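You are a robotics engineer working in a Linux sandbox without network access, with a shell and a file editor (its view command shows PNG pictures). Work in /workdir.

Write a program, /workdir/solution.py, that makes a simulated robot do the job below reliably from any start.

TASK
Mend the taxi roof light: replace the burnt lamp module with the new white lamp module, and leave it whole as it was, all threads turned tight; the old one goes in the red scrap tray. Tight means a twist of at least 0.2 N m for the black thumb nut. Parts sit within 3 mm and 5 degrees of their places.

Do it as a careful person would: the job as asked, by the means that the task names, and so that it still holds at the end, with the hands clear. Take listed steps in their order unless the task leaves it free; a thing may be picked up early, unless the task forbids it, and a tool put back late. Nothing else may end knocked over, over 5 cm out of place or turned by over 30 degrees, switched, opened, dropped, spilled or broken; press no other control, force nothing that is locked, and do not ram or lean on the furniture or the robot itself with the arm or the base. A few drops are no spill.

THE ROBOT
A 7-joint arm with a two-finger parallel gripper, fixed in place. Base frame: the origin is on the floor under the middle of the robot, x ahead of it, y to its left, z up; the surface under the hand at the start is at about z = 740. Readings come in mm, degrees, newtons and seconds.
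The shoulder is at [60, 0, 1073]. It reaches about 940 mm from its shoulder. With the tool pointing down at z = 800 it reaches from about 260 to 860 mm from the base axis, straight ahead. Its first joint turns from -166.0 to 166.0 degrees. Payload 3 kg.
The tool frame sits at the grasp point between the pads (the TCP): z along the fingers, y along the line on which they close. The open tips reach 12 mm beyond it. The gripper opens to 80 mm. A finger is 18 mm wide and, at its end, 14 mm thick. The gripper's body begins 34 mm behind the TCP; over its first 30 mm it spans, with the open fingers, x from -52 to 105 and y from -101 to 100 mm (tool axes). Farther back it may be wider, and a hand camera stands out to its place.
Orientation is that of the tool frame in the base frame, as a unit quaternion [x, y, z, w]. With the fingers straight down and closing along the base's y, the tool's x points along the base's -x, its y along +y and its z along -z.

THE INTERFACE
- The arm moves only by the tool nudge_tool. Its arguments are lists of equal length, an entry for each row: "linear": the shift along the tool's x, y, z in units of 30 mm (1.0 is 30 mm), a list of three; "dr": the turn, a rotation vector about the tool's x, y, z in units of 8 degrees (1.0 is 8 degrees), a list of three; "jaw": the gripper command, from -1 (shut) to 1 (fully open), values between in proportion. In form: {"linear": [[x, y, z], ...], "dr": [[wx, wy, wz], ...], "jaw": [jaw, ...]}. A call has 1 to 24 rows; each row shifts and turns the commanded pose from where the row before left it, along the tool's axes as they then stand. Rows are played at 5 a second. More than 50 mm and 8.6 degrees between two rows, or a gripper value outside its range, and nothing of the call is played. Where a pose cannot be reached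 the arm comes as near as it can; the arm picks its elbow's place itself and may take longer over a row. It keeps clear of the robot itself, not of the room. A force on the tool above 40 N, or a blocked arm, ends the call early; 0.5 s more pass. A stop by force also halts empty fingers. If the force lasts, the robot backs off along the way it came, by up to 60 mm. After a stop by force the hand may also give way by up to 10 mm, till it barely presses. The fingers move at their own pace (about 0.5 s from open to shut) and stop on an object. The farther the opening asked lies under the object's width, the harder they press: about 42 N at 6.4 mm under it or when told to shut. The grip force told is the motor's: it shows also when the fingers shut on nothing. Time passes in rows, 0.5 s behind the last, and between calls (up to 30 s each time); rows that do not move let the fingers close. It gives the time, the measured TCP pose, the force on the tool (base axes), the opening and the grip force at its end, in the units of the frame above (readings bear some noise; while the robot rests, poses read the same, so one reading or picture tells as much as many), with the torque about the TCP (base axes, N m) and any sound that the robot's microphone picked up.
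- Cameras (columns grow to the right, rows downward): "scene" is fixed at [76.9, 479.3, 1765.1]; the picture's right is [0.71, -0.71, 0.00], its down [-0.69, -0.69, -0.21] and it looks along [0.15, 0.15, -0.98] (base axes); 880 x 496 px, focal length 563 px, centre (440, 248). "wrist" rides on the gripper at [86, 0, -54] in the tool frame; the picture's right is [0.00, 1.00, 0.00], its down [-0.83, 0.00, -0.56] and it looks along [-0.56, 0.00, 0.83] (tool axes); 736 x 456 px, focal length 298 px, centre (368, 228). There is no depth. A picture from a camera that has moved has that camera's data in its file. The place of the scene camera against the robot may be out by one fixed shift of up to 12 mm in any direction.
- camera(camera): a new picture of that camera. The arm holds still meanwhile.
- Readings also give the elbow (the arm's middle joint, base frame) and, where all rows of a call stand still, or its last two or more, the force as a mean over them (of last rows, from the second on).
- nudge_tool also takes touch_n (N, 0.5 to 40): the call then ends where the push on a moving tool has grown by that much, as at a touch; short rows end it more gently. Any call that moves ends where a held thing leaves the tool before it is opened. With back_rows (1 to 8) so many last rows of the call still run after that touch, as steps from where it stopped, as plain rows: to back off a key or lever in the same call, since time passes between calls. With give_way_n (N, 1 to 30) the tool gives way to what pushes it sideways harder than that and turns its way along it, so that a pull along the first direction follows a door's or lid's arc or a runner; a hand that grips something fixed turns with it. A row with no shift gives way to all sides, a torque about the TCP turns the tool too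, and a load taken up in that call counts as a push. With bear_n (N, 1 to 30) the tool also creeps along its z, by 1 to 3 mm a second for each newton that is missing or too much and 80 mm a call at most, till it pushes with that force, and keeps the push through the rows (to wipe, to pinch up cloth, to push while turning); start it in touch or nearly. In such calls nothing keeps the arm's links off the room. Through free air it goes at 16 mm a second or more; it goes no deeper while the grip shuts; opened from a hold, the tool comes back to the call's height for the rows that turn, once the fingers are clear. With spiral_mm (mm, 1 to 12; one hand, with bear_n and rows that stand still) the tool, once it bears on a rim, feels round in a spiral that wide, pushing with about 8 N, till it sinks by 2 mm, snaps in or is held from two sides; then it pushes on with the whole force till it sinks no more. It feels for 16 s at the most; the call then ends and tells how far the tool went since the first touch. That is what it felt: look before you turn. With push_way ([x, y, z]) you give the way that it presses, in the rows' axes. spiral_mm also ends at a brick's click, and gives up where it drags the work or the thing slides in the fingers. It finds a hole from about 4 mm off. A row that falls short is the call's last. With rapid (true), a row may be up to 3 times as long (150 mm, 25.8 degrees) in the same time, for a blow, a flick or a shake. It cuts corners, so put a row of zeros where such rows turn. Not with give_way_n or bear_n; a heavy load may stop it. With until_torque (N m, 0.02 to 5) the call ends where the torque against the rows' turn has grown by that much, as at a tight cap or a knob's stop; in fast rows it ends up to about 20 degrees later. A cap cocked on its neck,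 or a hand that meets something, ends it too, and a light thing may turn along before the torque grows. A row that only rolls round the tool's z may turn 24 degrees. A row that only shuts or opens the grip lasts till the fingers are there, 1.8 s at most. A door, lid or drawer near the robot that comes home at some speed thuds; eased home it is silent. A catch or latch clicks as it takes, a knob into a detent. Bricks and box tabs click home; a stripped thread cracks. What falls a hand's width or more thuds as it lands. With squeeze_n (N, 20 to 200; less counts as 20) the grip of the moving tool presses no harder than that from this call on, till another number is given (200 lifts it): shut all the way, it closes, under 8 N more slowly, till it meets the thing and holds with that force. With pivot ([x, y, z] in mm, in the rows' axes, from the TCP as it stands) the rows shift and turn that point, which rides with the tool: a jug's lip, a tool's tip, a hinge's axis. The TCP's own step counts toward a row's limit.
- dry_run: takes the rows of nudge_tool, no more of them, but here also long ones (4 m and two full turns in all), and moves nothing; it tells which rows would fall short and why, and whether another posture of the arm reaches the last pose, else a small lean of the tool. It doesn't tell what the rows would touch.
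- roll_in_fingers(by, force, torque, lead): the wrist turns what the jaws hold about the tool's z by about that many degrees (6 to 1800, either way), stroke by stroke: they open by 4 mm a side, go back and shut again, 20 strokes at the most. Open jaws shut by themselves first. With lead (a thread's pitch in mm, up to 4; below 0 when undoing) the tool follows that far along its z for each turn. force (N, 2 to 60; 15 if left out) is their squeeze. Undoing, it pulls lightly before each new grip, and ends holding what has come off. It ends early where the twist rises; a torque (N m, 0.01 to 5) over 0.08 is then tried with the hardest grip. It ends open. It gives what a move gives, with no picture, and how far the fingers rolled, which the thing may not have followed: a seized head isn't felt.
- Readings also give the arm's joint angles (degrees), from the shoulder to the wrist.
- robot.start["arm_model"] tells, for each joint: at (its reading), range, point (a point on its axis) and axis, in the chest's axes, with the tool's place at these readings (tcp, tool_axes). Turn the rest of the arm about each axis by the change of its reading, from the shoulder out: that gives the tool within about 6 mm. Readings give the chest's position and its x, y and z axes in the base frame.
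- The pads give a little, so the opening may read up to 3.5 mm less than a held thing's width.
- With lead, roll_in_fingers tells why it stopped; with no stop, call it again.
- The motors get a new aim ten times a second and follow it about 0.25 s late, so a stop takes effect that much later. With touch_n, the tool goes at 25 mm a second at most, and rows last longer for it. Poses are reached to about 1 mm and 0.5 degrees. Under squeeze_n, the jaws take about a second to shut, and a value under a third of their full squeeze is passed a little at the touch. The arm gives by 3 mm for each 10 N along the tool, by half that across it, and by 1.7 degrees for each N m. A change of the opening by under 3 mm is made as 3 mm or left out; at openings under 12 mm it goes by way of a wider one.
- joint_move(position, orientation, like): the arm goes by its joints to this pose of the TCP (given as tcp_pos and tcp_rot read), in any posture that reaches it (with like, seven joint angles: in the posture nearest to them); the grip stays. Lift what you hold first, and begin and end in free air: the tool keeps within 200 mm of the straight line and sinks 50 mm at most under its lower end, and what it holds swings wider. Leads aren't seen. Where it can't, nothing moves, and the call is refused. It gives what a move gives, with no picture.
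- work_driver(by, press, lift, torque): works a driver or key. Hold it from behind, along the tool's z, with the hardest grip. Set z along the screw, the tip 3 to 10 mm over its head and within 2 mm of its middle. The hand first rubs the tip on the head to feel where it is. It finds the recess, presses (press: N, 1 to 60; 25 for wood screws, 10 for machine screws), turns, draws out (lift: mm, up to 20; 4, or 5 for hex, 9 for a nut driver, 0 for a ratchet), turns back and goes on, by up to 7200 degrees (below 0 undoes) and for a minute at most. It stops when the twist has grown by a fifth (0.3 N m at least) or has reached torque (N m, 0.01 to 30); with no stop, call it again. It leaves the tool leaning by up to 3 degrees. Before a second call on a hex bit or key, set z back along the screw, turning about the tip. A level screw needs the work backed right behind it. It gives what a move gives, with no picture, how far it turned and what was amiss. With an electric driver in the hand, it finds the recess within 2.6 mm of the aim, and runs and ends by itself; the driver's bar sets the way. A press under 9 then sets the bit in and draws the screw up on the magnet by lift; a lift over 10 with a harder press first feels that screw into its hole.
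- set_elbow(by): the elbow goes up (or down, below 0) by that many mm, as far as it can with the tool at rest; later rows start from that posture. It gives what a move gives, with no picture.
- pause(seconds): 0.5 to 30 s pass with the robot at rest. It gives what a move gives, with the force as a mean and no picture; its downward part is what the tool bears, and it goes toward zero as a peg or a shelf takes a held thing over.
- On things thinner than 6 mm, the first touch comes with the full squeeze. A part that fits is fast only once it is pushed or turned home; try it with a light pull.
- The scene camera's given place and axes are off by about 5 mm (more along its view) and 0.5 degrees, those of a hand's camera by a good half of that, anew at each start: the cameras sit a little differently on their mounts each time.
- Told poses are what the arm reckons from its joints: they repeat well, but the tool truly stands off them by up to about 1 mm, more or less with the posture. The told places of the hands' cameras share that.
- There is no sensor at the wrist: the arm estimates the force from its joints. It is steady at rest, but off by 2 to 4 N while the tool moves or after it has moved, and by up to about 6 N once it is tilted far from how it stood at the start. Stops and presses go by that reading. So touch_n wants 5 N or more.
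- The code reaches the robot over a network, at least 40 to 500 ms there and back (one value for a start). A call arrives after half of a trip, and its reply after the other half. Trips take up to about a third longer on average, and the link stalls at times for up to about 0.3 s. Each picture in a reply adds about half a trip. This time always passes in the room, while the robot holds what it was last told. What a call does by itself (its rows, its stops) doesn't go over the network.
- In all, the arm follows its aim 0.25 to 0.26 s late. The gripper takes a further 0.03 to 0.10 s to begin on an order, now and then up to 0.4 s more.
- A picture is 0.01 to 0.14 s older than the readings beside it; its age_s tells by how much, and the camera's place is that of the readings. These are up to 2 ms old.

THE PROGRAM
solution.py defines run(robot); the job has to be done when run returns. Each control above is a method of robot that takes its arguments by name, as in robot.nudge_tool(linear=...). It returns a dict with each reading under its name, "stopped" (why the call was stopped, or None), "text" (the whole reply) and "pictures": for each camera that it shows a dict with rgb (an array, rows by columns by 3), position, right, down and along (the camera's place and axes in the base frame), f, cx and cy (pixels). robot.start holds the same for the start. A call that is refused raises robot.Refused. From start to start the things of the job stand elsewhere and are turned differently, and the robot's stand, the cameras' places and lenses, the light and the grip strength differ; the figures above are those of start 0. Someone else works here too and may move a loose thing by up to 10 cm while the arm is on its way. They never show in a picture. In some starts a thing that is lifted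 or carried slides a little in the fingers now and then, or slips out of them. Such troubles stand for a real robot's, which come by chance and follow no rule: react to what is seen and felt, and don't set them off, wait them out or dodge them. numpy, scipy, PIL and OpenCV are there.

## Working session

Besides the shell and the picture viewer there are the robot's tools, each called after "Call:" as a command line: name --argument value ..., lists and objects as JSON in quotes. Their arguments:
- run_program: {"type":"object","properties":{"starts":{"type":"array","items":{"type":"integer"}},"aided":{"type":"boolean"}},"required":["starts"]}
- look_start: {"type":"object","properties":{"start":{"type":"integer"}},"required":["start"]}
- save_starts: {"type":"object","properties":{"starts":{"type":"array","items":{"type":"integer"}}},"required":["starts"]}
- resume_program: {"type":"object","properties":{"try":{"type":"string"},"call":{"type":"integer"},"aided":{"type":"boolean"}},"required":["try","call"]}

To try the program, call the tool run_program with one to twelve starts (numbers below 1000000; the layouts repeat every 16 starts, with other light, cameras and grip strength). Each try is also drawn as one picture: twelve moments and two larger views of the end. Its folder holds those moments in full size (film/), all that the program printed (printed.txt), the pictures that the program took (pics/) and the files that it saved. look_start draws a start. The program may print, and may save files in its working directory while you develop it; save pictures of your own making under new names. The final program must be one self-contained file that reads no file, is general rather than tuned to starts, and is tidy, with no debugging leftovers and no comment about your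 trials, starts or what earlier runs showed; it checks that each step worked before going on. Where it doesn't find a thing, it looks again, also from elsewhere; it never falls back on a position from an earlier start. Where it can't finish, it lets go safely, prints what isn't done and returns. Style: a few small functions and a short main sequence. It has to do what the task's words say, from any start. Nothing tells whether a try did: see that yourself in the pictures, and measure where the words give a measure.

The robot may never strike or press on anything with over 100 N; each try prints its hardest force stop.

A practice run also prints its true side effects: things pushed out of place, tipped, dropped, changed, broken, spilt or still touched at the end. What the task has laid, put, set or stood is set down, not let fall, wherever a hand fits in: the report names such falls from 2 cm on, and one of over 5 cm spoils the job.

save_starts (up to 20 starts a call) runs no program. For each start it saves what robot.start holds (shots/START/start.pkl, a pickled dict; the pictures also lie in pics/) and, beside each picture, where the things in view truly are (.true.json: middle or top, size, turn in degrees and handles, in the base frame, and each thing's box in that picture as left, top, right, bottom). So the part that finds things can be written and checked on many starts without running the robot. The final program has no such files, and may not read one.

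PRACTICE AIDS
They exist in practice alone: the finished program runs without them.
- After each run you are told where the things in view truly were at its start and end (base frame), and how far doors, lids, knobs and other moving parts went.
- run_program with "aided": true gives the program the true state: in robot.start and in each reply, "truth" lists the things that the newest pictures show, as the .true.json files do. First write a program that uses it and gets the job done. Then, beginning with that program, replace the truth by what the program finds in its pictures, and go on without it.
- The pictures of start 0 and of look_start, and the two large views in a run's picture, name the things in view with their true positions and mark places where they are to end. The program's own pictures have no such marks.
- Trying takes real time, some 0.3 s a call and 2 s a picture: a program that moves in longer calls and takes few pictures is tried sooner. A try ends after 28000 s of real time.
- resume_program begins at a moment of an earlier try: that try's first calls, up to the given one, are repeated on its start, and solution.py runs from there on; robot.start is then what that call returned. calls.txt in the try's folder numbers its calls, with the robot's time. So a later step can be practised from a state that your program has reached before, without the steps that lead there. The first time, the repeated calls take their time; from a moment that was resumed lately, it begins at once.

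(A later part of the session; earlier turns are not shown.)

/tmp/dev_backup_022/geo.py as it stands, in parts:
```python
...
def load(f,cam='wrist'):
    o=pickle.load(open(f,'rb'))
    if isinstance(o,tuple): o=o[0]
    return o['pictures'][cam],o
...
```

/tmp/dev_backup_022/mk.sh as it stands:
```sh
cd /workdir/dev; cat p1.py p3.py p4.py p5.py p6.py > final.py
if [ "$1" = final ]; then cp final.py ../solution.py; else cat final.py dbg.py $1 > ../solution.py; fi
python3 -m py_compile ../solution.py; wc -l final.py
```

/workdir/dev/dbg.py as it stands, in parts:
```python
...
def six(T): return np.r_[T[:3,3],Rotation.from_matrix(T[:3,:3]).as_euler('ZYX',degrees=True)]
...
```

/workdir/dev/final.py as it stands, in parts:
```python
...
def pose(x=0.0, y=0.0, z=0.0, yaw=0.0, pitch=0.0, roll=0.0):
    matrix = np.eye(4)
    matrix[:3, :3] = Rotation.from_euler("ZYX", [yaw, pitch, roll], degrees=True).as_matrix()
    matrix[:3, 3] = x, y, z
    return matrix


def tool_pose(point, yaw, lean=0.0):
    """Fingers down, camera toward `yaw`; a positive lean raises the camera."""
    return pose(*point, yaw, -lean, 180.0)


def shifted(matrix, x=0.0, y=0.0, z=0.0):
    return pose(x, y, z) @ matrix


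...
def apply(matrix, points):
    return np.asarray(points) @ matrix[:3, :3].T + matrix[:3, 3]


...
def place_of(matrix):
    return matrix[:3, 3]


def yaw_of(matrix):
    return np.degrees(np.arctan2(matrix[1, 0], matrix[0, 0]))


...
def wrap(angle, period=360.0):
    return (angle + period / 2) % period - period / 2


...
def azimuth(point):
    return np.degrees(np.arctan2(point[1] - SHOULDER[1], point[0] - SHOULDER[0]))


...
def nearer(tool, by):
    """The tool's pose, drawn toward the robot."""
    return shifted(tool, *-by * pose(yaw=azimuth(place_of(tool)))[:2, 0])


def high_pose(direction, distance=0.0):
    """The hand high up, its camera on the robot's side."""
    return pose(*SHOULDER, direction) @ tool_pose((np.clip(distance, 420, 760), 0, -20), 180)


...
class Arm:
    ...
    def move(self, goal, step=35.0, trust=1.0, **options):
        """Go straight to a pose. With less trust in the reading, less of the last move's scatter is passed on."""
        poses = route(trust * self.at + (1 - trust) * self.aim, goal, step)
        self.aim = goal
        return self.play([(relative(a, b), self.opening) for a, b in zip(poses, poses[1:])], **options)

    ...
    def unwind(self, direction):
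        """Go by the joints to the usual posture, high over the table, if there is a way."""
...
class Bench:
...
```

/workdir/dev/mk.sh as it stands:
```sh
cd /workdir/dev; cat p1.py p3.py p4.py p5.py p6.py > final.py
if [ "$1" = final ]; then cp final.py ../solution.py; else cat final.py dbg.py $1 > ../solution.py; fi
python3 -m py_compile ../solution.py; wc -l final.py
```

```bash
cd /workdir; d=$(ls -d runs/*_start108 | tail -1); head -1 $d/dry.txt | cut -c1-900; tail -n +2 $d/dry.txt | cut -c1-170; d=$(ls -d runs/*_start274 | tail -1); tail -n +2 $d/dry.txt | cut -c1-90
```

```text
(10, {'stopped': None, 'text': "would fall short: row 3, 4, 5, 6, 7, 8, 9, 10 (row 3: the arm would meet the robot's body; short by 23.0 mm and 5.0 degrees; another posture of the arm reaches the last pose)", 'would fall short': "row 3, 4, 5, 6, 7, 8, 9, 10 (row 3: the arm would meet the robot's body; short by 23.0 mm and 5.0 degrees; another posture of the arm reaches the last pose)", 'truth': [{'name': 'roof light base', 'centre': [223.0, 670.0, 756.0], 'size': [320.0, 70.0, 32.0], 'yaw': -18.0, 'tilt': 0, 'foot_top_z': [740.0, 772.0]}, {'name': 'yellow taxi hood', 'centre': [223.0, 670.0, 789.0], 'size': [312.0, 58.0, 70.0], 'yaw': -18.0, 'tilt': 0, 'foot_top_z': [754.0, 824.0]}, {'name': 'white lamp module', 'centre': [63.0, 840.0, 747.0], 'size': [46.0, 18.0, 15.0], 'yaw': 148.0, 'tilt': 0, 'foot_top_z': [740.0, 755.0]}, {'name': 'black thumb nut', 'centre': [92.0, 712.0, 767.0], 's
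0 280 950 18 would fall short: row 2, 3, 4, 5, 6, 7, 8, 12, 13, 14, 15, 16, 17, 18 (row 2: the arm would meet the robot's body; short by 22.0 mm and 6.0 degrees; another 
0 280 1100 18 would fall short: row 2, 3, 4, 5, 6, 7, 8, 12, 13, 14, 15, 16, 17, 18 (row 2: the arm would meet the robot's body; short by 13.0 mm and 6.0 degrees; another
0 280 1250 19 would fall short: row 2, 3, 4, 5, 6, 7, 8, 13, 14, 15, 16, 17, 18, 19 (row 2: the arm would meet the robot's body; short by 20.0 mm and 6.0 degrees; another
0 280 1400 21 would fall short: row 2, 3, 4, 5, 6, 7, 8, 9, 10, 11, 12, 13, 14, 15, 16, 17, 18, 19, 20, 21 (row 2: the arm would meet the robot's body; short by 23.0 mm a
0 420 950 19 would fall short: row 11, 12, 13, 14, 15, 16, 17, 18, 19 (row 11: the arm would meet the robot's body; short by 9.0 mm and 0.0 degrees; another posture of th
0 420 1100 18 would fall short: row 11, 12, 13, 14, 15, 16, 17, 18 (row 11: the arm would meet the robot's body; short by 35.0 mm and 1.0 degrees; another posture of the 
0 420 1250 20 would fall short: row 7, 8, 11, 12, 13, 14, 15, 16, 17, 18, 19, 20 (row 7: the arm would meet the robot's body; short by 9.0 mm and 4.0 degrees; another pos
0 420 1400 21 would fall short: row 4, 5, 6, 7, 8, 9, 10, 11, 12, 13, 14, 15, 16, 17, 18, 19, 20, 21 (row 4: the arm would meet the robot's body; short by 18.0 mm and 4.0
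0 560 950 20 would fall short: row 13, 14, 15, 16, 17, 18, 19, 20 (row 13: the arm would meet the robot's body; short by 11.0 mm and 0.0 degrees; another posture of the a
0 560 1100 20 would fall short: row 12, 14, 15, 16, 17, 18, 19, 20 (row 12: the arm would meet the robot's body; short by 11.0 mm and 0.0 degrees; another posture of the 
0 560 1250 20 would fall short: row 13, 14, 15, 16, 17, 18, 19, 20 (row 13: the arm would meet the robot's body; short by 21.0 mm and 1.0 degrees; another posture of the 
0 560 1400 22 would fall short: row 7, 8, 9, 10, 11, 12, 13, 14, 15, 16, 17, 18, 19, 20, 21, 22 (row 7: the arm would meet the robot's body; short by 11.0 mm and 2.0 degr
0 680 950 22 would fall short: row 10, 18, 19, 20, 21, 22 (row 10: the arm would meet the robot's body; short by 11.0 mm and 2.0 degrees; another posture of the arm reach
0 680 1100 21 would fall short: row 8, 9, 10, 11, 16, 17, 18, 19, 20, 21 (row 8: the arm would meet the robot's body; short by 11.0 mm and 2.0 degrees; another posture of
0 680 1250 21 would fall short: row 7, 8, 9, 10, 11, 12, 13, 14, 15, 16, 17, 18, 19, 20, 21 (row 7: the arm would meet the robot's body; short by 19.0 mm and 3.0 degrees;
0 680 1400 24 would fall short: row 7, 8, 9, 10, 11, 12, 13, 14, 15, 16, 17, 18, 19, 20, 21, 22, 23, 24 (row 7: the arm would meet the robot's body; short by 8.0 mm and 1
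25 280 950 23 would fall short: row 2, 3, 4, 5, 6, 7, 8, 9, 10, 11, 12, 13, 14, 15, 16, 17, 18, 19, 20, 21, 22, 23 (row 2: the arm would meet the robot's body; short by 2
25 280 1100 23 would fall short: row 2, 3, 4, 5, 6, 7, 8, 9, 10, 11, 12, 13, 14, 15, 16, 17, 18, 19, 20, 21, 22, 23 (row 2: the arm would meet the robot's body; short by 
25 280 1250 23 would fall short: row 2, 3, 4, 5, 6, 7, 8, 9, 10, 11, 12, 13, 14, 15, 16, 17, 18, 19, 20, 21, 22, 23 (row 2: the arm would meet the robot's body; short by 
25 280 1400 23 would fall short: row 1, 2, 3, 4, 5, 6, 7, 8, 9, 10, 11, 12, 13, 14, 15, 16, 17, 18, 19, 20, 21, 22, 23 (row 1: the arm would meet the robot's body; short 
25 420 950 23 would fall short: row 2, 3, 4, 5, 6, 7, 8, 9, 10, 11, 12, 13, 14, 15, 16, 17, 18, 19, 20, 21, 22, 23 (row 2: the arm would meet the robot's body; short by 8
25 420 1100 23 would fall short: row 2, 3, 4, 5, 6, 7, 8, 9, 10, 11, 12, 13, 14, 15, 16, 17, 18, 19, 20, 21, 22, 23 (row 2: the arm would meet the robot's body; short by 
25 420 1250 23 would fall short: row 2, 3, 4, 5, 6, 7, 8, 9, 10, 11, 12, 13, 14, 15, 16, 17, 18, 19, 20, 21, 22, 23 (row 2: the arm would meet the robot's body; short by 
25 420 1400 23 would fall short: row 2, 3, 4, 5, 6, 7, 8, 9, 10, 11, 12, 13, 14, 15, 16, 17, 18, 19, 20, 21, 22, 23 (row 2: the arm would meet the robot's body; short by 
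25 560 950 23 would fall short: row 19, 20, 21, 22, 23 (row 19: the arm would meet the robot's body; short by 56.0 mm and 1.0 degrees; another posture of the arm reaches 
25 560 1100 23 would fall short: row 19, 20, 21, 22, 23 (row 19: the arm would meet the robot's body; short by 65.0 mm and 2.0 degrees; another posture of the arm reaches
25 560 1250 23 would fall short: row 18, 19, 20, 21, 22, 23 (row 18: the arm would meet the robot's body; short by 12.0 mm and 0.0 degrees; another posture of the arm rea
25 560 1400 24 would fall short: row 14, 15, 16, 17, 18, 19, 20, 21, 22, 23, 24 (row 14: the arm would meet the robot's body; short by 10.0 mm and 0.0 degrees; another po
25 680 950 24 would fall short: row 20, 21, 22, 23, 24 (row 20: the arm would meet the robot's body; short by 35.0 mm and 1.0 degrees; another posture of the arm reaches 
25 680 1100 23 would fall short: row 19, 20, 21, 22, 23 (row 19: the arm would meet the robot's body; short by 34.0 mm and 1.0 degrees; another posture of the arm reaches
25 680 1250 24 would fall short: row 12, 20, 21, 22, 23, 24 (row 12: the arm would meet the robot's body; short by 11.0 mm and 2.0 degrees; another posture of the arm rea
25 680 1400 24 would fall short: row 10, 11, 12, 13, 14, 18, 20, 21, 22, 23, 24 (row 10: the arm would meet the robot's body; short by 18.0 mm and 4.0 degrees; another po
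-20 280 950 14 would fall short: row 6, 7, 8, 9, 10, 11, 12, 13, 14 (row 6: the arm would meet the robot's body; short by 33.0 mm and 5.0 degrees; another posture of the 
-20 280 1100 12 would fall short: row 4, 5, 6, 7, 8, 9, 10, 11, 12 (row 4: the arm would meet the robot's body; short by 10.0 mm and 2.0 degrees; another posture of the a
-20 280 1250 16 would fall short: row 5, 6, 7, 8, 9, 10, 11, 12, 13, 14, 15, 16 (row 5: the arm would meet the robot's body; short by 9.0 mm and 2.0 degrees; another post
-20 280 1400 22 would fall short: row 5, 6, 7, 8, 9, 10, 12, 13, 14, 15, 16, 17, 18, 19, 20, 21, 22 (row 5: the arm would meet the robot's body; short by 33.0 mm and 4.0 
-20 420 950 14 would fall short: row 4, 5, 6, 7, 8, 9, 10, 11, 12, 13, 14 (row 4: the arm would meet the robot's body; short by 10.0 mm and 2.0 degrees; another posture o
-20 420 1100 12 would fall short: row 3, 4, 5, 6, 7, 8, 9, 10, 11 (row 3: the arm would meet the robot's body; short by 19.0 mm and 5.0 degrees; another posture of the ar
-20 420 1250 15 would fall short: row 3, 5, 6, 7, 8, 9, 10, 11, 12, 13, 14, 15 (row 3: the arm would meet the robot's body; short by 22.0 mm and 4.0 degrees; another post
-20 420 1400 22 would fall short: row 4, 6, 7, 8, 9, 10, 11, 12, 13, 14, 15, 16, 17, 18, 19, 20, 21, 22 (row 4: the arm would meet the robot's body; short by 22.0 mm and 
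-20 560 950 17 would fall short: row 8, 12, 13, 14, 15, 16, 17 (row 8: the arm would meet the robot's body; short by 23.0 mm and 3.0 degrees; another posture of the arm r
-20 560 1100 15 would fall short: row 6, 7, 9, 10, 11, 12, 13, 14, 15 (row 6: the arm would meet the robot's body; short by 5.0 mm and 1.0 degrees; another posture of the
-20 560 1250 18 would fall short: row 3, 5, 6, 7, 8, 10, 11, 12, 13, 14, 15, 16, 17, 18 (row 3: the arm would meet the robot's body; short by 11.0 mm and 2.0 degrees; ano
-20 560 1400 23 would fall short: row 4, 5, 6, 7, 8, 9, 10, 11, 12, 13, 14, 15, 16, 17, 18, 19, 20, 21, 22, 23 (row 4: the arm would meet the robot's body; short by 32.0 
-20 680 950 22 would fall short: row 7, 8, 9, 10, 11, 14, 15, 16, 17, 18, 19, 20, 21, 22 (row 7: the arm would meet the robot's body; short by 11.0 mm and 1.0 degrees; an
-20 680 1100 21 would fall short: row 6, 7, 8, 9, 10, 13, 14, 15, 16, 17, 18, 19, 20, 21 (row 6: the arm would meet the robot's body; short by 10.0 mm and 1.0 degrees; an
-20 680 1250 23 would fall short: row 6, 7, 8, 9, 10, 11, 15, 16, 17, 18, 19, 20, 21, 22, 23 (row 6: the arm would meet the robot's body; short by 19.0 mm and 2.0 degrees
-20 680 1400 24 would fall short: row 5, 6, 7, 8, 9, 10, 11, 12, 13, 14, 15, 16, 17, 18, 19, 20, 21, 22, 23, 24 (row 5: the arm would meet the robot's body; short by 21.0
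ce: 0.0
joint angles: [58.4, -45.6, 49.0, 138.9, 33.6, 77.3, 88.9]
elbow: [-92.3, -127.1, 1333.0]
out of reach, approached as far as the arm can: row 1
chest position: [0.0, 0.1, 1073.0]
chest axes: [[1.0, 0.0, 0.0], [0.0, 1.0, 0.0], [0.0, 0.0, 1.0]]
0 280 950 19 would fall short: row 3, 4, 5, 6, 7, 8, 9, 10, 11, 12, 13, 14, 15, 16, 17, 18
0 280 1100 18 would fall short: row 3, 4, 5, 6, 7, 8, 9, 10, 11, 12, 13, 14, 15, 16, 17, 1
0 280 1250 21 would fall short: row 3, 4, 5, 6, 7, 8, 9, 10, 11, 12, 13, 14, 15, 16, 17, 1
0 280 1400 24 would fall short: row 4, 5, 6, 7, 8, 9, 10, 11, 12, 13, 14, 15, 16, 17, 18, 
0 420 950 20 would fall short: row 13, 14, 15, 16, 17, 18, 19, 20 (row 13: the arm would m
0 420 1100 19 would fall short: row 12, 13, 14, 15, 16, 17, 18, 19 (row 12: the arm would 
0 420 1250 20 would fall short: row 8, 9, 10, 12, 13, 14, 15, 16, 17, 18, 19, 20 (row 8: t
0 420 1400 23 would fall short: row 6, 7, 8, 9, 10, 11, 12, 13, 14, 15, 16, 17, 18, 19, 20
0 560 950 20 would fall short: row 13, 14, 15, 16, 17, 18, 19, 20 (row 13: the arm would m
0 560 1100 20 would fall short: row 13, 15, 16, 17, 18, 19, 20 (row 13: the arm would meet
0 560 1250 20 would fall short: row 14, 15, 16, 17, 18, 19, 20 (row 14: the arm would meet
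0 560 1400 24 would fall short: row 10, 11, 12, 13, 14, 15, 16, 17, 18, 19, 20, 21, 22, 23
0 680 950 20 would fall short: row 16, 17, 18, 19, 20 (row 16: the arm would meet the robo
0 680 1100 20 would fall short: row 8, 16, 17, 18, 19, 20 (row 8: the arm would meet the r
0 680 1250 22 would fall short: row 8, 9, 10, 11, 12, 17, 18, 19, 20, 21, 22 (row 8: the a
0 680 1400 24 would fall short: row 8, 9, 10, 11, 12, 13, 14, 15, 16, 17, 18, 19, 20, 21, 
25 280 950 23 would fall short: row 2, 3, 4, 5, 6, 7, 8, 9, 10, 11, 12, 13, 14, 15, 16, 17
25 280 1100 23 would fall short: row 2, 3, 4, 5, 6, 7, 8, 9, 10, 11, 12, 13, 14, 15, 16, 1
25 280 1250 23 would fall short: row 3, 4, 5, 6, 7, 8, 9, 10, 11, 12, 13, 14, 15, 16, 17, 
25 280 1400 24 would fall short: row 3, 4, 5, 6, 7, 8, 9, 10, 11, 12, 13, 14, 15, 16, 17, 
25 420 950 23 would fall short: row 13, 14, 15, 16, 17, 18, 19, 20, 21, 22, 23 (row 13: th
25 420 1100 23 would fall short: row 13, 14, 15, 16, 17, 18, 19, 20, 21, 22, 23 (row 13: t
25 420 1250 23 would fall short: row 13, 14, 15, 16, 17, 18, 19, 20, 21, 22, 23 (row 13: t
25 420 1400 24 would fall short: row 9, 10, 11, 12, 13, 14, 15, 16, 17, 18, 19, 20, 21, 22
25 560 950 23 would fall short: row 19, 20, 21, 22, 23 (row 19: the arm would meet the rob
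25 560 1100 23 would fall short: row 19, 20, 21, 22, 23 (row 19: the arm would meet the ro
25 560 1250 23 would fall short: row 19, 20, 21, 22, 23 (row 19: the arm would meet the ro
25 560 1400 24 would fall short: row 14, 16, 17, 18, 19, 20, 21, 22, 23, 24 (row 14: the a
25 680 950 23 would fall short: row 19, 20, 21, 22, 23 (row 19: the arm would meet the rob
25 680 1100 23 would fall short: row 19, 20, 21, 22, 23 (row 19: the arm would meet the ro
25 680 1250 24 would fall short: row 20, 21, 22, 23, 24 (row 20: the arm would meet the ro
25 680 1400 24 would fall short: row 11, 12, 13, 17, 21, 22, 23, 24 (row 11: the arm would
-20 280 950 15 would fall short: row 7, 8, 9, 10, 11, 12, 13, 14, 15 (row 7: the arm would
-20 280 1100 14 would fall short: row 7, 8, 9, 10, 11, 12, 13, 14 (row 7: the arm would me
-20 280 1250 18 would fall short: row 8, 9, 10, 11, 12, 13, 14, 15, 16, 17, 18 (row 8: the
-20 280 1400 24 would fall short: row 7, 8, 9, 10, 11, 12, 13, 14, 15, 16, 17, 18, 19, 20,
-20 420 950 14 would fall short: row 6, 7, 8, 9, 10, 11, 12, 13, 14 (row 6: the arm would 
-20 420 1100 13 would fall short: row 5, 6, 7, 8, 9, 10, 11, 12, 13 (row 5: the arm would 
-20 420 1250 17 would fall short: row 6, 8, 9, 10, 11, 12, 13, 14, 15, 16, 17 (row 6: the 
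-20 420 1400 24 would fall short: row 7, 9, 10, 11, 12, 15, 16, 17, 18, 19, 20, 21, 22, 23
-20 560 950 17 would fall short: row 12, 13, 14, 15, 16, 17 (row 12: the arm would meet th
-20 560 1100 16 would fall short: row 7, 10, 11, 12, 13, 14, 15, 16 (row 7: the arm would 
-20 560 1250 20 would fall short: row 7, 8, 9, 13, 14, 15, 16, 17, 18, 19, 20 (row 7: the 
-20 560 1400 24 would fall short: row 7, 8, 9, 10, 11, 12, 13, 14, 15, 16, 17, 18, 19, 20,
-20 680 950 21 would fall short: row 7, 8, 9, 14, 15, 16, 17, 18, 19, 20, 21 (row 7: the a
-20 680 1100 22 would fall short: row 7, 8, 9, 10, 14, 15, 16, 17, 18, 19, 20, 21, 22 (row
-20 680 1250 23 would fall short: row 7, 8, 9, 10, 11, 12, 13, 14, 15, 16, 17, 18, 19, 20,
-20 680 1400 24 would fall short: row 7, 8, 9, 10, 11, 12, 13, 14, 15, 16, 17, 18, 19, 20,
e: 0.0
joint angles: [52.1, -37.8, 66.2, 140.5, 38.9, 63.1, 92.9]
elbow: [-102.1, -86.0, 1343.0]
out of reach, approached as far as the arm can: row 1
chest position: [-0.0, 0.0, 1073.0]
chest axes: [[1.0, 0.0, 0.0], [0.0, 1.0, 0.0], [0.0, 0.0, 1.0]]
```

```bash
cd /workdir; cat > dev/s2.py <<'E'
import pickle,glob,sys,numpy as np
from scipy.spatial.transform import Rotation as R
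np.set_printoptions(precision=0,suppress=True,linewidth=200)
m=pickle.load(open('/workdir/shots/1/start.pkl','rb'))['arm_model']
def fk(q):
    P=np.array(m['point']+[m['tcp']],float); A=np.array(m['axis'],float)
    for i in range(len(q)):
        r=R.from_rotvec(A[i]*np.radians(q[i]-m['at'][i])); P[i+1:]=r.apply(P[i+1:]-P[i])+P[i]
        if i<6: A[i+1:]=r.apply(A[i+1:])
    return P+(0,0,1073)
if __name__=='__main__':
  for q in [[26,-73,58,138,55,97],[14,-85,53,132,59,113],[0,-94,44,126,63,129],[-7,-93,39,120,62,134],[16,-88,65,139,69,105],[1,-95,59,130,73,117],[9,-88,67,132,73,106],[58,-46,49,139,34,77],[52,-38,66,140,39,63],[23,-58,70,118,53,91],[21,-50,87,118,52,75]]:
    P=fk(q); print(q,P[2],P[3],P[4],P[-1])
  for d in glob.glob('/workdir/shots/*'):
    s=pickle.load(open(d+'/start.pkl','rb')); q=s['joint angles']
    if abs(q[2])>8 or q[0]>80: P=fk(q); print(d[15:],np.array(q),P[2],P[3],P[4],P[-1])
E
python3 dev/s2.py
```

```text
[26, -73, 58, 138, 55, 97] [-212. -132. 1165.] [-231.  -64. 1207.] [-107.  297. 1301.] [ -65.  374. 1094.]
[14, -85, 53, 132, 59, 113] [-245.  -76. 1101.] [-257.  -11. 1150.] [-117.  304. 1337.] [ -63.  373. 1130.]
[0, -94, 44, 126, 63, 129] [-255.   -0. 1051.] [-259.   57. 1110.] [-119.  307. 1379.] [ -61.  370. 1171.]
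[-7, -93, 39, 120, 62, 134] [-253.   38. 1057.] [-250.   90. 1120.] [-117.  311. 1417.] [ -53.  373. 1210.]
[16, -88, 65, 139, 69, 105] [-244.  -87. 1084.] [-263.  -15. 1119.] [-111.  325. 1243.] [ -59.  394. 1036.]
[1, -95, 59, 130, 73, 117] [-255.   -6. 1046.] [-260.   65. 1088.] [ -98.  366. 1282.] [ -40.  431. 1074.]
[9, -88, 67, 132, 73, 106] [-252.  -49. 1084.] [-263.   26. 1116.] [-114.  367. 1242.] [ -65.  437. 1035.]
[58, -46, 49, 139, 34, 77] [ -60. -193. 1293.] [ -93. -128. 1331.] [-129.  263. 1316.] [-127.  353. 1110.]
[52, -38, 66, 140, 39, 63] [ -60. -153. 1322.] [-103.  -86. 1343.] [-173.  284. 1230.] [-178.  374. 1024.]
[23, -58, 70, 118, 53, 91] [-187. -105. 1240.] [-203.  -28. 1264.] [-195.  362. 1317.] [-179.  446. 1109.]
[21, -50, 87, 118, 52, 75] [-166.  -87. 1276.] [-193.   -9. 1279.] [-239.  377. 1226.] [-233.  464. 1018.]
3 [ 71. -20.  16. 150.   7.  50.  82.] [  26. -101. 1371.] [  28.  -23. 1397.] [  68.  321. 1211.] [  81.  407. 1004.]
274 [ 52. -38.  66. 140.  39.  63.  93.] [ -59. -153. 1323.] [-102.  -86. 1343.] [-173.  282. 1227.] [-177.  370. 1020.]
108 [ 56. -48.  50. 139.  36.  79.  87.] [ -71. -193. 1286.] [-104. -128. 1325.] [-132.  264. 1316.] [-128.  351. 1109.]
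363 [ 39. -14.  60. 136.  16.  52.  89.] [   1.  -49. 1380.] [ -14.   32. 1390.] [ -32.  385. 1218.] [ -31.  473. 1011.]
33 [ 61. -26.  35. 135.  16.  68.  87.] [  -7. -122. 1357.] [ -19.  -46. 1386.] [ -24.  340. 1314.] [ -20.  428. 1107.]
8 [ 86.  -0.   3. 125.   0.  55.  89.] [  60.   -1. 1389.] [  62.   82. 1389.] [  70.  444. 1236.] [  72.  532. 1029.]
35 [ 68. -34.  29. 146.  17.  65.  85.] [  -6. -161. 1337.] [ -20.  -91. 1376.] [ -11.  292. 1287.] [  -3.  379. 1080.]
202 [ 26. -17.  70. 128.  19.  59.  86.] [ -24.  -41. 1375.] [ -34.   40. 1383.] [ -32.  411. 1254.] [ -25.  499. 1047.]
272 [ 59. -20.  32. 142.  12.  56.  82.] [   6.  -91. 1371.] [   2.  -12. 1394.] [  33.  349. 1243.] [  44.  435. 1036.]
9 [ 72. -14.  13. 138.   3.  57.  82.] [  35.  -75. 1379.] [  43.    5. 1399.] [  89.  368. 1256.] [ 102.  455. 1049.]
2 [ 61. -17.  30. 138.  10.  57.  84.] [  14.  -81. 1375.] [  12.   -2. 1396.] [  39.  365. 1257.] [  48.  452. 1050.]
11 [124.   5.  -6. 115.   1.  60. 117.] [  45.   22. 1388.] [   8.   95. 1381.] [-162.  429. 1262.] [-201.  507. 1055.]
6 [ 82.  -8.  29. 127.   4.  60. 108.] [  53.  -45. 1386.] [  24.   31. 1396.] [ -99.  385. 1276.] [-126.  468. 1069.]
203 [ 74. -17.  10. 147.   4.  50.  81.] [  34.  -89. 1375.] [  42.  -11. 1399.] [  90.  334. 1217.] [ 104.  421. 1010.]
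19 [ 62. -29.  37. 144.  20.  61.  86.] [ -13. -136. 1349.] [ -29.  -62. 1381.] [ -28.  314. 1266.] [ -21.  402. 1059.]
252 [ 80. -16.  30. 141.  10.  53. 103.] [  46.  -83. 1378.] [  17.   -8. 1397.] [ -76.  334. 1228.] [ -96.  420. 1021.]
201 [ 82.  -2.   9. 122.   0.  60.  91.] [  58.  -11. 1389.] [  57.   71. 1392.] [  50.  444. 1270.] [  49.  532. 1063.]
235 [ 62. -25.  39. 145.  19.  56.  87.] [  -3. -117. 1359.] [ -21.  -42. 1387.] [ -29.  322. 1238.] [ -25.  410. 1031.]
220 [ 83.  -4.  28. 132.   2.  52. 110.] [  57.  -23. 1388.] [  27.   54. 1394.] [ -96.  386. 1223.] [-126.  468. 1016.]
24 [ 65. -12.  26. 142.   7.  49.  86.] [  33.  -60. 1382.] [  30.   21. 1398.] [  41.  366. 1209.] [  47.  453. 1002.]
215 [ 70.  -7.  19. 121.   2.  65.  88.] [  48.  -34. 1387.] [  49.   48. 1396.] [  59.  431. 1310.] [  62.  519. 1103.]
267 [ 67. -20.  38. 145.  16.  52.  94.] [  18. -101. 1370.] [  -5.  -25. 1392.] [ -51.  326. 1221.] [ -57.  414. 1014.]
242 [ 74. -19.  33. 146.  14.  50.  97.] [  32.  -99. 1372.] [   6.  -24. 1394.] [ -57.  318. 1211.] [ -68.  405. 1004.]
236 [ 73. -18.  11. 145.   4.  53.  81.] [  31.  -95. 1373.] [  39.  -17. 1399.] [  90.  335. 1232.] [ 104.  422. 1025.]
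208 [ 82.  -3.   2. 122.   0.  61.  84.] [  58.  -16. 1389.] [  67.   66. 1393.] [ 109.  440. 1281.] [ 119.  528. 1075.]
287 [-12. -28. -18. 147. -10.  60. -23.] [ -84.   31. 1353.] [ -22.   -9. 1389.] [ 315. -169. 1267.] [ 396. -204. 1060.]
20 [ 66.  -7.  24. 124.   3.  62.  87.] [  44.  -36. 1387.] [  45.   46. 1396.] [  57.  424. 1289.] [  61.  512. 1082.]
10 [ 65. -26.  36. 143.  18.  60.  89.] [   1. -127. 1357.] [ -18.  -52. 1386.] [ -39.  321. 1264.] [ -39.  408. 1056.]
206 [ 87.  -1.   2. 114.   0.  66.  89.] [  60.   -3. 1389.] [  62.   79. 1390.] [  70.  464. 1311.] [  72.  552. 1104.]
332 [110.  -7.   7. 125.   1.  62. 116.] [  73.  -37. 1387.] [  37.   36. 1397.] [-128.  376. 1292.] [-167.  455. 1085.]
32 [ 66. -19.  20. 133.   7.  65.  81.] [  18.  -93. 1372.] [  23.  -14. 1397.] [  70.  365. 1308.] [  83.  453. 1101.]
250 [ 71. -27.  30. 145.  15.  60.  91.] [  14. -136. 1354.] [  -5.  -63. 1387.] [ -33.  308. 1262.] [ -34.  396. 1055.]
258 [ 60.  -9.  49. 124.   8.  62. 105.] [  34.  -45. 1385.] [   7.   33. 1394.] [-101.  394. 1285.] [-123.  479. 1078.]
266 [ 96.   4.   0. 121.   0.  55.  96.] [  58.   21. 1388.] [  49.  103. 1383.] [   8.  463. 1232.] [  -2.  551. 1025.]
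```

```bash
cd /workdir/dev; cat > x7.py <<'E'
def _run(robot):
    b=Bench(robot); a=b.arm; az=azimuth(place_of(a.at))
    J=lambda s:print(s,np.round(a.reading['joint angles']),six(a.at).round()[:4],a.reading['elbow'],'out of reach' in a.reading['text'])
    print(np.round(robot.start['pictures']['scene']['position']))
    def JM(s,t,like=True):
        d=azimuth(place_of(t)); k=dict(like=[float(d),-20,0,140,0,58,float(wrap(d+180-yaw_of(t)))]) if like else {}
        try: a.reading=robot.joint_move(position=place_of(t).tolist(),orientation=Rotation.from_matrix(t[:3, :3]).as_quat().tolist(),**k); J(s); return True
        except robot.Refused as e: print(s,str(e)[:40]); return False
    T=a.at
    for s,t in [('same',T),('out',nearer(T,-150)),('out2',shifted(nearer(T,-280),z=-60)),('down',shifted(T,z=-100)),('back',shifted(T,x=-150)),('fwd',shifted(T,x=80,y=60))]:
        if JM(s,t) and a.twist<20: break
    JM('goal',high_pose(70)) or JM('far',high_pose(70,700)) or JM('any',high_pose(70),False)
    a.move(high_pose(87)); J('high')
E
sh mk.sh x7.py
```

```text
1533 final.py
```

Call:
run_program --starts '[108,274]' --aided true

```text
start 108: the program ran to its end; ended at 4 s after 10 calls; force stops 0; side effects: none; picture: runs/035_start108/film.png
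truly, at the start (base frame, mm): roof light base middle [223.0, 670.0, 756.0], turned -18.0 degrees; yellow taxi hood middle [223.0, 670.0, 789.0], turned -18.0 degrees; white lamp module middle [63.0, 840.0, 747.0], turned 148.0 degrees; black thumb nut middle [92.0, 712.0, 767.0], turned -18.0 degrees; black thumb nut middle [354.0, 627.0, 767.0], turned -18.0 degrees; red scrap tray top [410.0, 442.0, 744.0], turned -53.0 degrees
truly, at the end (base frame, mm): roof light base middle [223.0, 670.0, 756.0], turned -18.0 degrees; yellow taxi hood middle [223.0, 670.0, 789.0], turned -18.0 degrees; white lamp module middle [63.0, 840.0, 747.0], turned 148.0 degrees; black thumb nut middle [92.0, 712.0, 767.0], turned -18.0 degrees; black thumb nut middle [354.0, 627.0, 767.0], turned -18.0 degrees; red scrap tray top [410.0, 442.0, 744.0], turned -53.0 degrees
[  63.  491. 1757.]
same it found no way there; nothing moved
out it found no way there; nothing moved
out2 it found no way there; nothing moved
down it found no way there; nothing moved
back it found no way there; nothing moved
fwd it found no way there; nothing moved
goal it found no way there; nothing moved
far it found no way there; nothing moved
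any it found no way there; nothing moved
high [ 26. -73.  58. 139.  55.  97.  32.] [ -61.  372. 1091. -152.] [-232.0, -62.9, 1205.9] True

start 274: the program ran to its end; ended at 5 s after 10 calls; force stops 0; side effects: none; picture: runs/035_start274/film.png
truly, at the start (base frame, mm): roof light base middle [168.0, 688.0, 756.0], turned 9.0 degrees; yellow taxi hood middle [168.0, 688.0, 789.0], turned 9.0 degrees; white lamp module middle [79.0, 823.0, 747.0], turned 55.0 degrees; black thumb nut middle [32.0, 666.0, 767.0], turned 9.0 degrees; black thumb nut middle [304.0, 710.0, 767.0], turned 9.0 degrees; red scrap tray top [455.0, 541.0, 744.0], turned 170.0 degrees
truly, at the end (base frame, mm): roof light base middle [168.0, 688.0, 756.0], turned 9.0 degrees; yellow taxi hood middle [168.0, 688.0, 789.0], turned 9.0 degrees; white lamp module middle [79.0, 823.0, 747.0], turned 55.0 degrees; black thumb nut middle [32.0, 666.0, 767.0], turned 9.0 degrees; black thumb nut middle [304.0, 710.0, 767.0], turned 9.0 degrees; red scrap tray top [455.0, 541.0, 744.0], turned 170.0 degrees
[  19.  381. 1783.]
same it found no way there; nothing moved
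out it found no way there; nothing moved
out2 it found no way there; nothing moved
down it found no way there; nothing moved
back [ 37. -58.  82. 120.  59.  81.  97.] [-327.  370. 1020.  180.] [-200.0, -90.9, 1248.1] False
fwd it found no way there; nothing moved
goal it found no way there; nothing moved
far it found no way there; nothing moved
any it found no way there; nothing moved
high [ 24. -99.  65. 124.  83. 115. 118.] [-268.  377. 1025.  142.] [-261.3, -60.9, 1060.0] True
```

```bash
cd /workdir/dev; cat > x7.py <<'E'
def _run(robot):
    b=Bench(robot); a=b.arm; az=azimuth(place_of(a.at))
    J=lambda s:print(s,np.round(a.reading['joint angles']),six(a.at).round()[:4],np.round(a.reading['elbow']),'out of reach' in a.reading['text'])
    for r in (500,560,620,680,720):
        a.move(tool_pose(place_of(pose(60,0,1000,az)@pose(r)),az+90)); J('out')
    a.reading=robot.set_elbow(by=300); J('elbow')
    a.unwind(70); J('unw')
    if a.twist>20:
        for d in (110,100,90,80):
            a.move(tool_pose(place_of(pose(60,0,1060,d)@pose(680)),d+120)); J('arc')
            a.reading=robot.set_elbow(by=300); J('elbow')
        a.unwind(70); J('unw')
    a.move(high_pose(87)); J('high')
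E
sh mk.sh x7.py
```

```text
1533 final.py
```

Call:
run_program --starts '[108,274]' --aided true

```text
start 108: the program ran to its end; ended at 19 s after 21 calls; force stops 0; side effects: none; picture: runs/036_start108/film.png
truly, at the start (base frame, mm): roof light base middle [223.0, 670.0, 756.0], turned -18.0 degrees; yellow taxi hood middle [223.0, 670.0, 789.0], turned -18.0 degrees; white lamp module middle [63.0, 840.0, 747.0], turned 148.0 degrees; black thumb nut middle [92.0, 712.0, 767.0], turned -18.0 degrees; black thumb nut middle [354.0, 627.0, 767.0], turned -18.0 degrees; red scrap tray top [410.0, 442.0, 744.0], turned -53.0 degrees
truly, at the end (base frame, mm): roof light base middle [223.0, 670.0, 756.0], turned -18.0 degrees; yellow taxi hood middle [223.0, 670.0, 789.0], turned -18.0 degrees; white lamp module middle [63.0, 840.0, 747.0], turned 148.0 degrees; black thumb nut middle [92.0, 712.0, 767.0], turned -18.0 degrees; black thumb nut middle [354.0, 627.0, 767.0], turned -18.0 degrees; red scrap tray top [410.0, 442.0, 744.0], turned -53.0 degrees
out [ 25. -56.  81. 129.  58.  76.  50.] [-176.  440. 1000. -152.] [-205.  -35. 1260.] False
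out [ 14. -57.  88. 117.  59.  78.  52.] [-204.  494. 1000. -152.] [-215.   17. 1248.] False
out [  3. -64.  90. 103.  65.  84.  53.] [-234.  547. 1000. -152.] [-228.   67. 1211.] False
out [ -5. -78.  83.  92.  77.  96.  53.] [-252.  581. 1001. -152.] [-239.  106. 1150.] True
out [ -4. -78.  83.  92.  78.  96.  53.] [-253.  581. 1001. -152.] [-239.  106. 1150.] True
elbow [ -5. -78.  83.  92.  78.  96.  53.] [-253.  581. 1001. -152.] [-239.  106. 1150.] True
unw [ -5. -78.  83.  92.  78.  96.  53.] [-253.  581. 1001. -152.] [-239.  106. 1150.] True
arc [ -5. -78.  83.  92.  77.  96.  53.] [-252.  582. 1001. -152.] [-239.  106. 1150.] True
elbow [ -5. -78.  83.  92.  77.  96.  53.] [-252.  582. 1001. -152.] [-239.  106. 1150.] True
arc [ -5. -78.  83.  92.  77.  96.  53.] [-252.  582. 1001. -152.] [-239.  106. 1150.] True
elbow [ -5. -78.  83.  92.  77.  96.  53.] [-252.  582. 1001. -152.] [-239.  106. 1150.] True
arc [ -5. -78.  83.  92.  77.  96.  53.] [-252.  582. 1001. -152.] [-239.  106. 1150.] True
elbow [ -5. -78.  83.  92.  77.  96.  53.] [-252.  582. 1001. -152.] [-239.  106. 1150.] True
arc [ -6. -83.  79.  94.  82. 101.  51.] [-230.  586. 1004. -152.] [-241.  115. 1128.] True
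elbow [ -6. -83.  79.  94.  82. 101.  51.] [-229.  586. 1004. -152.] [-241.  115. 1128.] True
unw [ -6. -83.  79.  94.  82. 101.  51.] [-229.  586. 1004. -152.] [-241.  115. 1128.] True
high [ -3. -92.  66. 128.  76. 111. -23.] [ -10.  469. 1039. -110.] [-253.   92. 1094.] True

start 274: the program ran to its end; ended at 19 s after 21 calls; force stops 0; side effects: none; picture: runs/036_start274/film.png
truly, at the start (base frame, mm): roof light base middle [168.0, 688.0, 756.0], turned 9.0 degrees; yellow taxi hood middle [168.0, 688.0, 789.0], turned 9.0 degrees; white lamp module middle [79.0, 823.0, 747.0], turned 55.0 degrees; black thumb nut middle [32.0, 666.0, 767.0], turned 9.0 degrees; black thumb nut middle [304.0, 710.0, 767.0], turned 9.0 degrees; red scrap tray top [455.0, 541.0, 744.0], turned 170.0 degrees
truly, at the end (base frame, mm): roof light base middle [168.0, 688.0, 756.0], turned 9.0 degrees; yellow taxi hood middle [168.0, 688.0, 789.0], turned 9.0 degrees; white lamp module middle [79.0, 823.0, 747.0], turned 55.0 degrees; black thumb nut middle [32.0, 666.0, 767.0], turned 9.0 degrees; black thumb nut middle [304.0, 710.0, 767.0], turned 9.0 degrees; red scrap tray top [455.0, 541.0, 744.0], turned 170.0 degrees
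out [ 31. -48.  82. 129.  52.  70.  54.] [-210.  421.  999. -147.] [-177.  -47. 1293.] False
out [ 19. -49.  91. 117.  53.  72.  55.] [-241.  472. 1000. -147.] [-194.    1. 1278.] False
out [  7. -51.  99. 104.  53.  75.  58.] [-274.  522. 1000. -147.] [-202.   51. 1261.] False
out [ -4. -74.  88.  87.  74.  93.  56.] [-308.  573. 1000. -148.] [-236.  102. 1164.] False
out [ -4. -74.  88.  87.  74.  93.  56.] [-307.  573. 1000. -148.] [-237.  101. 1164.] True
elbow [ -4. -74.  88.  87.  74.  93.  56.] [-306.  573. 1000. -148.] [-237.  102. 1164.] True
unw [ -4. -74.  88.  87.  74.  93.  56.] [-306.  573. 1000. -148.] [-237.  102. 1164.] True
arc [ -8. -86.  75.  86.  88. 105.  49.] [-279.  587. 1012. -144.] [-239.  124. 1115.] True
elbow [ -8. -86.  75.  86.  88. 105.  49.] [-280.  587. 1012. -144.] [-239.  124. 1115.] True
arc [ -8. -86.  75.  86.  88. 105.  49.] [-280.  587. 1012. -144.] [-239.  124. 1115.] True
elbow [ -8. -86.  75.  86.  88. 105.  49.] [-280.  587. 1012. -144.] [-239.  124. 1115.] True
arc [ -8. -86.  75.  86.  88. 105.  49.] [-280.  587. 1012. -144.] [-239.  124. 1115.] True
elbow [ -8. -86.  75.  86.  88. 105.  49.] [-280.  587. 1012. -144.] [-239.  124. 1115.] True
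arc [ -8. -86.  75.  86.  88. 105.  49.] [-278.  587. 1012. -144.] [-239.  124. 1115.] True
elbow [ -8. -86.  75.  86.  88. 105.  49.] [-278.  587. 1012. -144.] [-239.  124. 1115.] True
unw [ -8. -86.  75.  86.  88. 105.  49.] [-278.  587. 1012. -144.] [-239.  124. 1115.] True
high [  2. -85.  68. 127.  72. 104. -19.] [ -34.  474. 1041. -110.] [-254.   68. 1133.] True
```

```bash
cd /workdir/dev; cat > x7.py <<'E'
def _run(robot):
    b=Bench(robot); a=b.arm; az=azimuth(place_of(a.at))
    J=lambda s:print(s,np.round(a.reading['joint angles']),six(a.at).round()[:4],np.round(a.reading['elbow']),'out of reach' in a.reading['text'])
    print(np.round(robot.start['pictures']['scene']['position']))
    a.move(tool_pose((-128,351,1109),180)); J('there')
    for _ in range(3):
        a.reading=robot.set_elbow(by=-30); J('down')
    a.reading=robot.set_elbow(by=30); J('up')
    a.move(high_pose(87)); J('high')
E
sh mk.sh x7.py
```

```text
1533 final.py
```

Call:
run_program --starts '[235,252]' --aided true

```text
start 235: the program ran to its end; ended at 10 s after 6 calls; force stops 0; side effects: none; picture: runs/037_start235/film.png
truly, at the start (base frame, mm): roof light base middle [104.0, 574.0, 756.0], turned -50.0 degrees; yellow taxi hood middle [104.0, 574.0, 789.0], turned -50.0 degrees; white lamp module middle [242.0, 559.0, 747.0], turned -18.0 degrees; black thumb nut middle [15.0, 679.0, 767.0], turned -50.0 degrees; black thumb nut middle [193.0, 469.0, 767.0], turned -50.0 degrees; red scrap tray top [405.0, 461.0, 744.0], turned 19.0 degrees
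truly, at the end (base frame, mm): roof light base middle [104.0, 574.0, 756.0], turned -50.0 degrees; yellow taxi hood middle [104.0, 574.0, 789.0], turned -50.0 degrees; white lamp module middle [242.0, 559.0, 747.0], turned -18.0 degrees; black thumb nut middle [15.0, 679.0, 767.0], turned -50.0 degrees; black thumb nut middle [193.0, 469.0, 767.0], turned -50.0 degrees; red scrap tray top [405.0, 461.0, 744.0], turned 19.0 degrees; red scrap tray middle [405.0, 461.0, 757.0], turned 19.0 degrees
[  57.  263. 1680.]
there [123. -27.  -9. 143.  -4.  64. 118.] [-101.  367. 1089.  180.] [ 109.  -52. 1392.] True
down [123. -27.  -9. 143.  -4.  64. 117.] [-101.  367. 1089.  180.] [ 110.  -52. 1392.] True
down [123. -27.  -9. 143.  -4.  64. 117.] [-101.  367. 1089.  180.] [ 110.  -52. 1392.] True
down [123. -27.  -9. 143.  -4.  64. 117.] [-101.  367. 1089.  180.] [ 110.  -52. 1392.] True
up [123. -27.  -9. 143.  -4.  64. 117.] [-101.  367. 1089.  180.] [ 110.  -52. 1392.] True
high [130. -28. -41. 143. -20.  60.  16.] [  82.  420. 1053.  -93.] [ 160.  -35. 1382.] False

start 252: the program ran to its end; ended at 8 s after 6 calls; force stops 0; side effects: none; picture: runs/037_start252/film.png
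truly, at the start (base frame, mm): roof light base middle [223.0, 669.0, 756.0], turned -18.0 degrees; yellow taxi hood middle [223.0, 669.0, 789.0], turned -18.0 degrees; white lamp module middle [63.0, 840.0, 747.0], turned 148.0 degrees; black thumb nut middle [92.0, 712.0, 767.0], turned -18.0 degrees; black thumb nut middle [354.0, 627.0, 767.0], turned -18.0 degrees; red scrap tray top [410.0, 442.0, 744.0], turned -53.0 degrees
truly, at the end (base frame, mm): roof light base middle [223.0, 669.0, 756.0], turned -18.0 degrees; yellow taxi hood middle [223.0, 669.0, 789.0], turned -18.0 degrees; white lamp module middle [63.0, 840.0, 747.0], turned 148.0 degrees; black thumb nut middle [92.0, 712.0, 767.0], turned -18.0 degrees; black thumb nut middle [354.0, 627.0, 767.0], turned -18.0 degrees; red scrap tray top [410.0, 442.0, 744.0], turned -53.0 degrees; red scrap tray middle [410.0, 442.0, 757.0], turned -53.0 degrees
[  96.  293. 1696.]
there [122. -23.  -7. 142.  -3.  61. 117.] [-115.  378. 1074. -180.] [  94.  -36. 1396.] True
down [122. -23.  -7. 142.  -3.  61. 117.] [-115.  378. 1074. -180.] [  94.  -36. 1396.] True
down [122. -23.  -7. 142.  -3.  61. 117.] [-115.  378. 1074. -180.] [  94.  -36. 1396.] True
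down [122. -23.  -7. 142.  -3.  61. 117.] [-115.  378. 1074. -180.] [  94.  -36. 1396.] True
up [122. -23.  -7. 142.  -3.  61. 117.] [-115.  378. 1074. -180.] [  94.  -36. 1396.] True
high [127. -26. -38. 143. -18.  60.  14.] [  82.  420. 1053.  -93.] [ 150.  -35. 1385.] False
```

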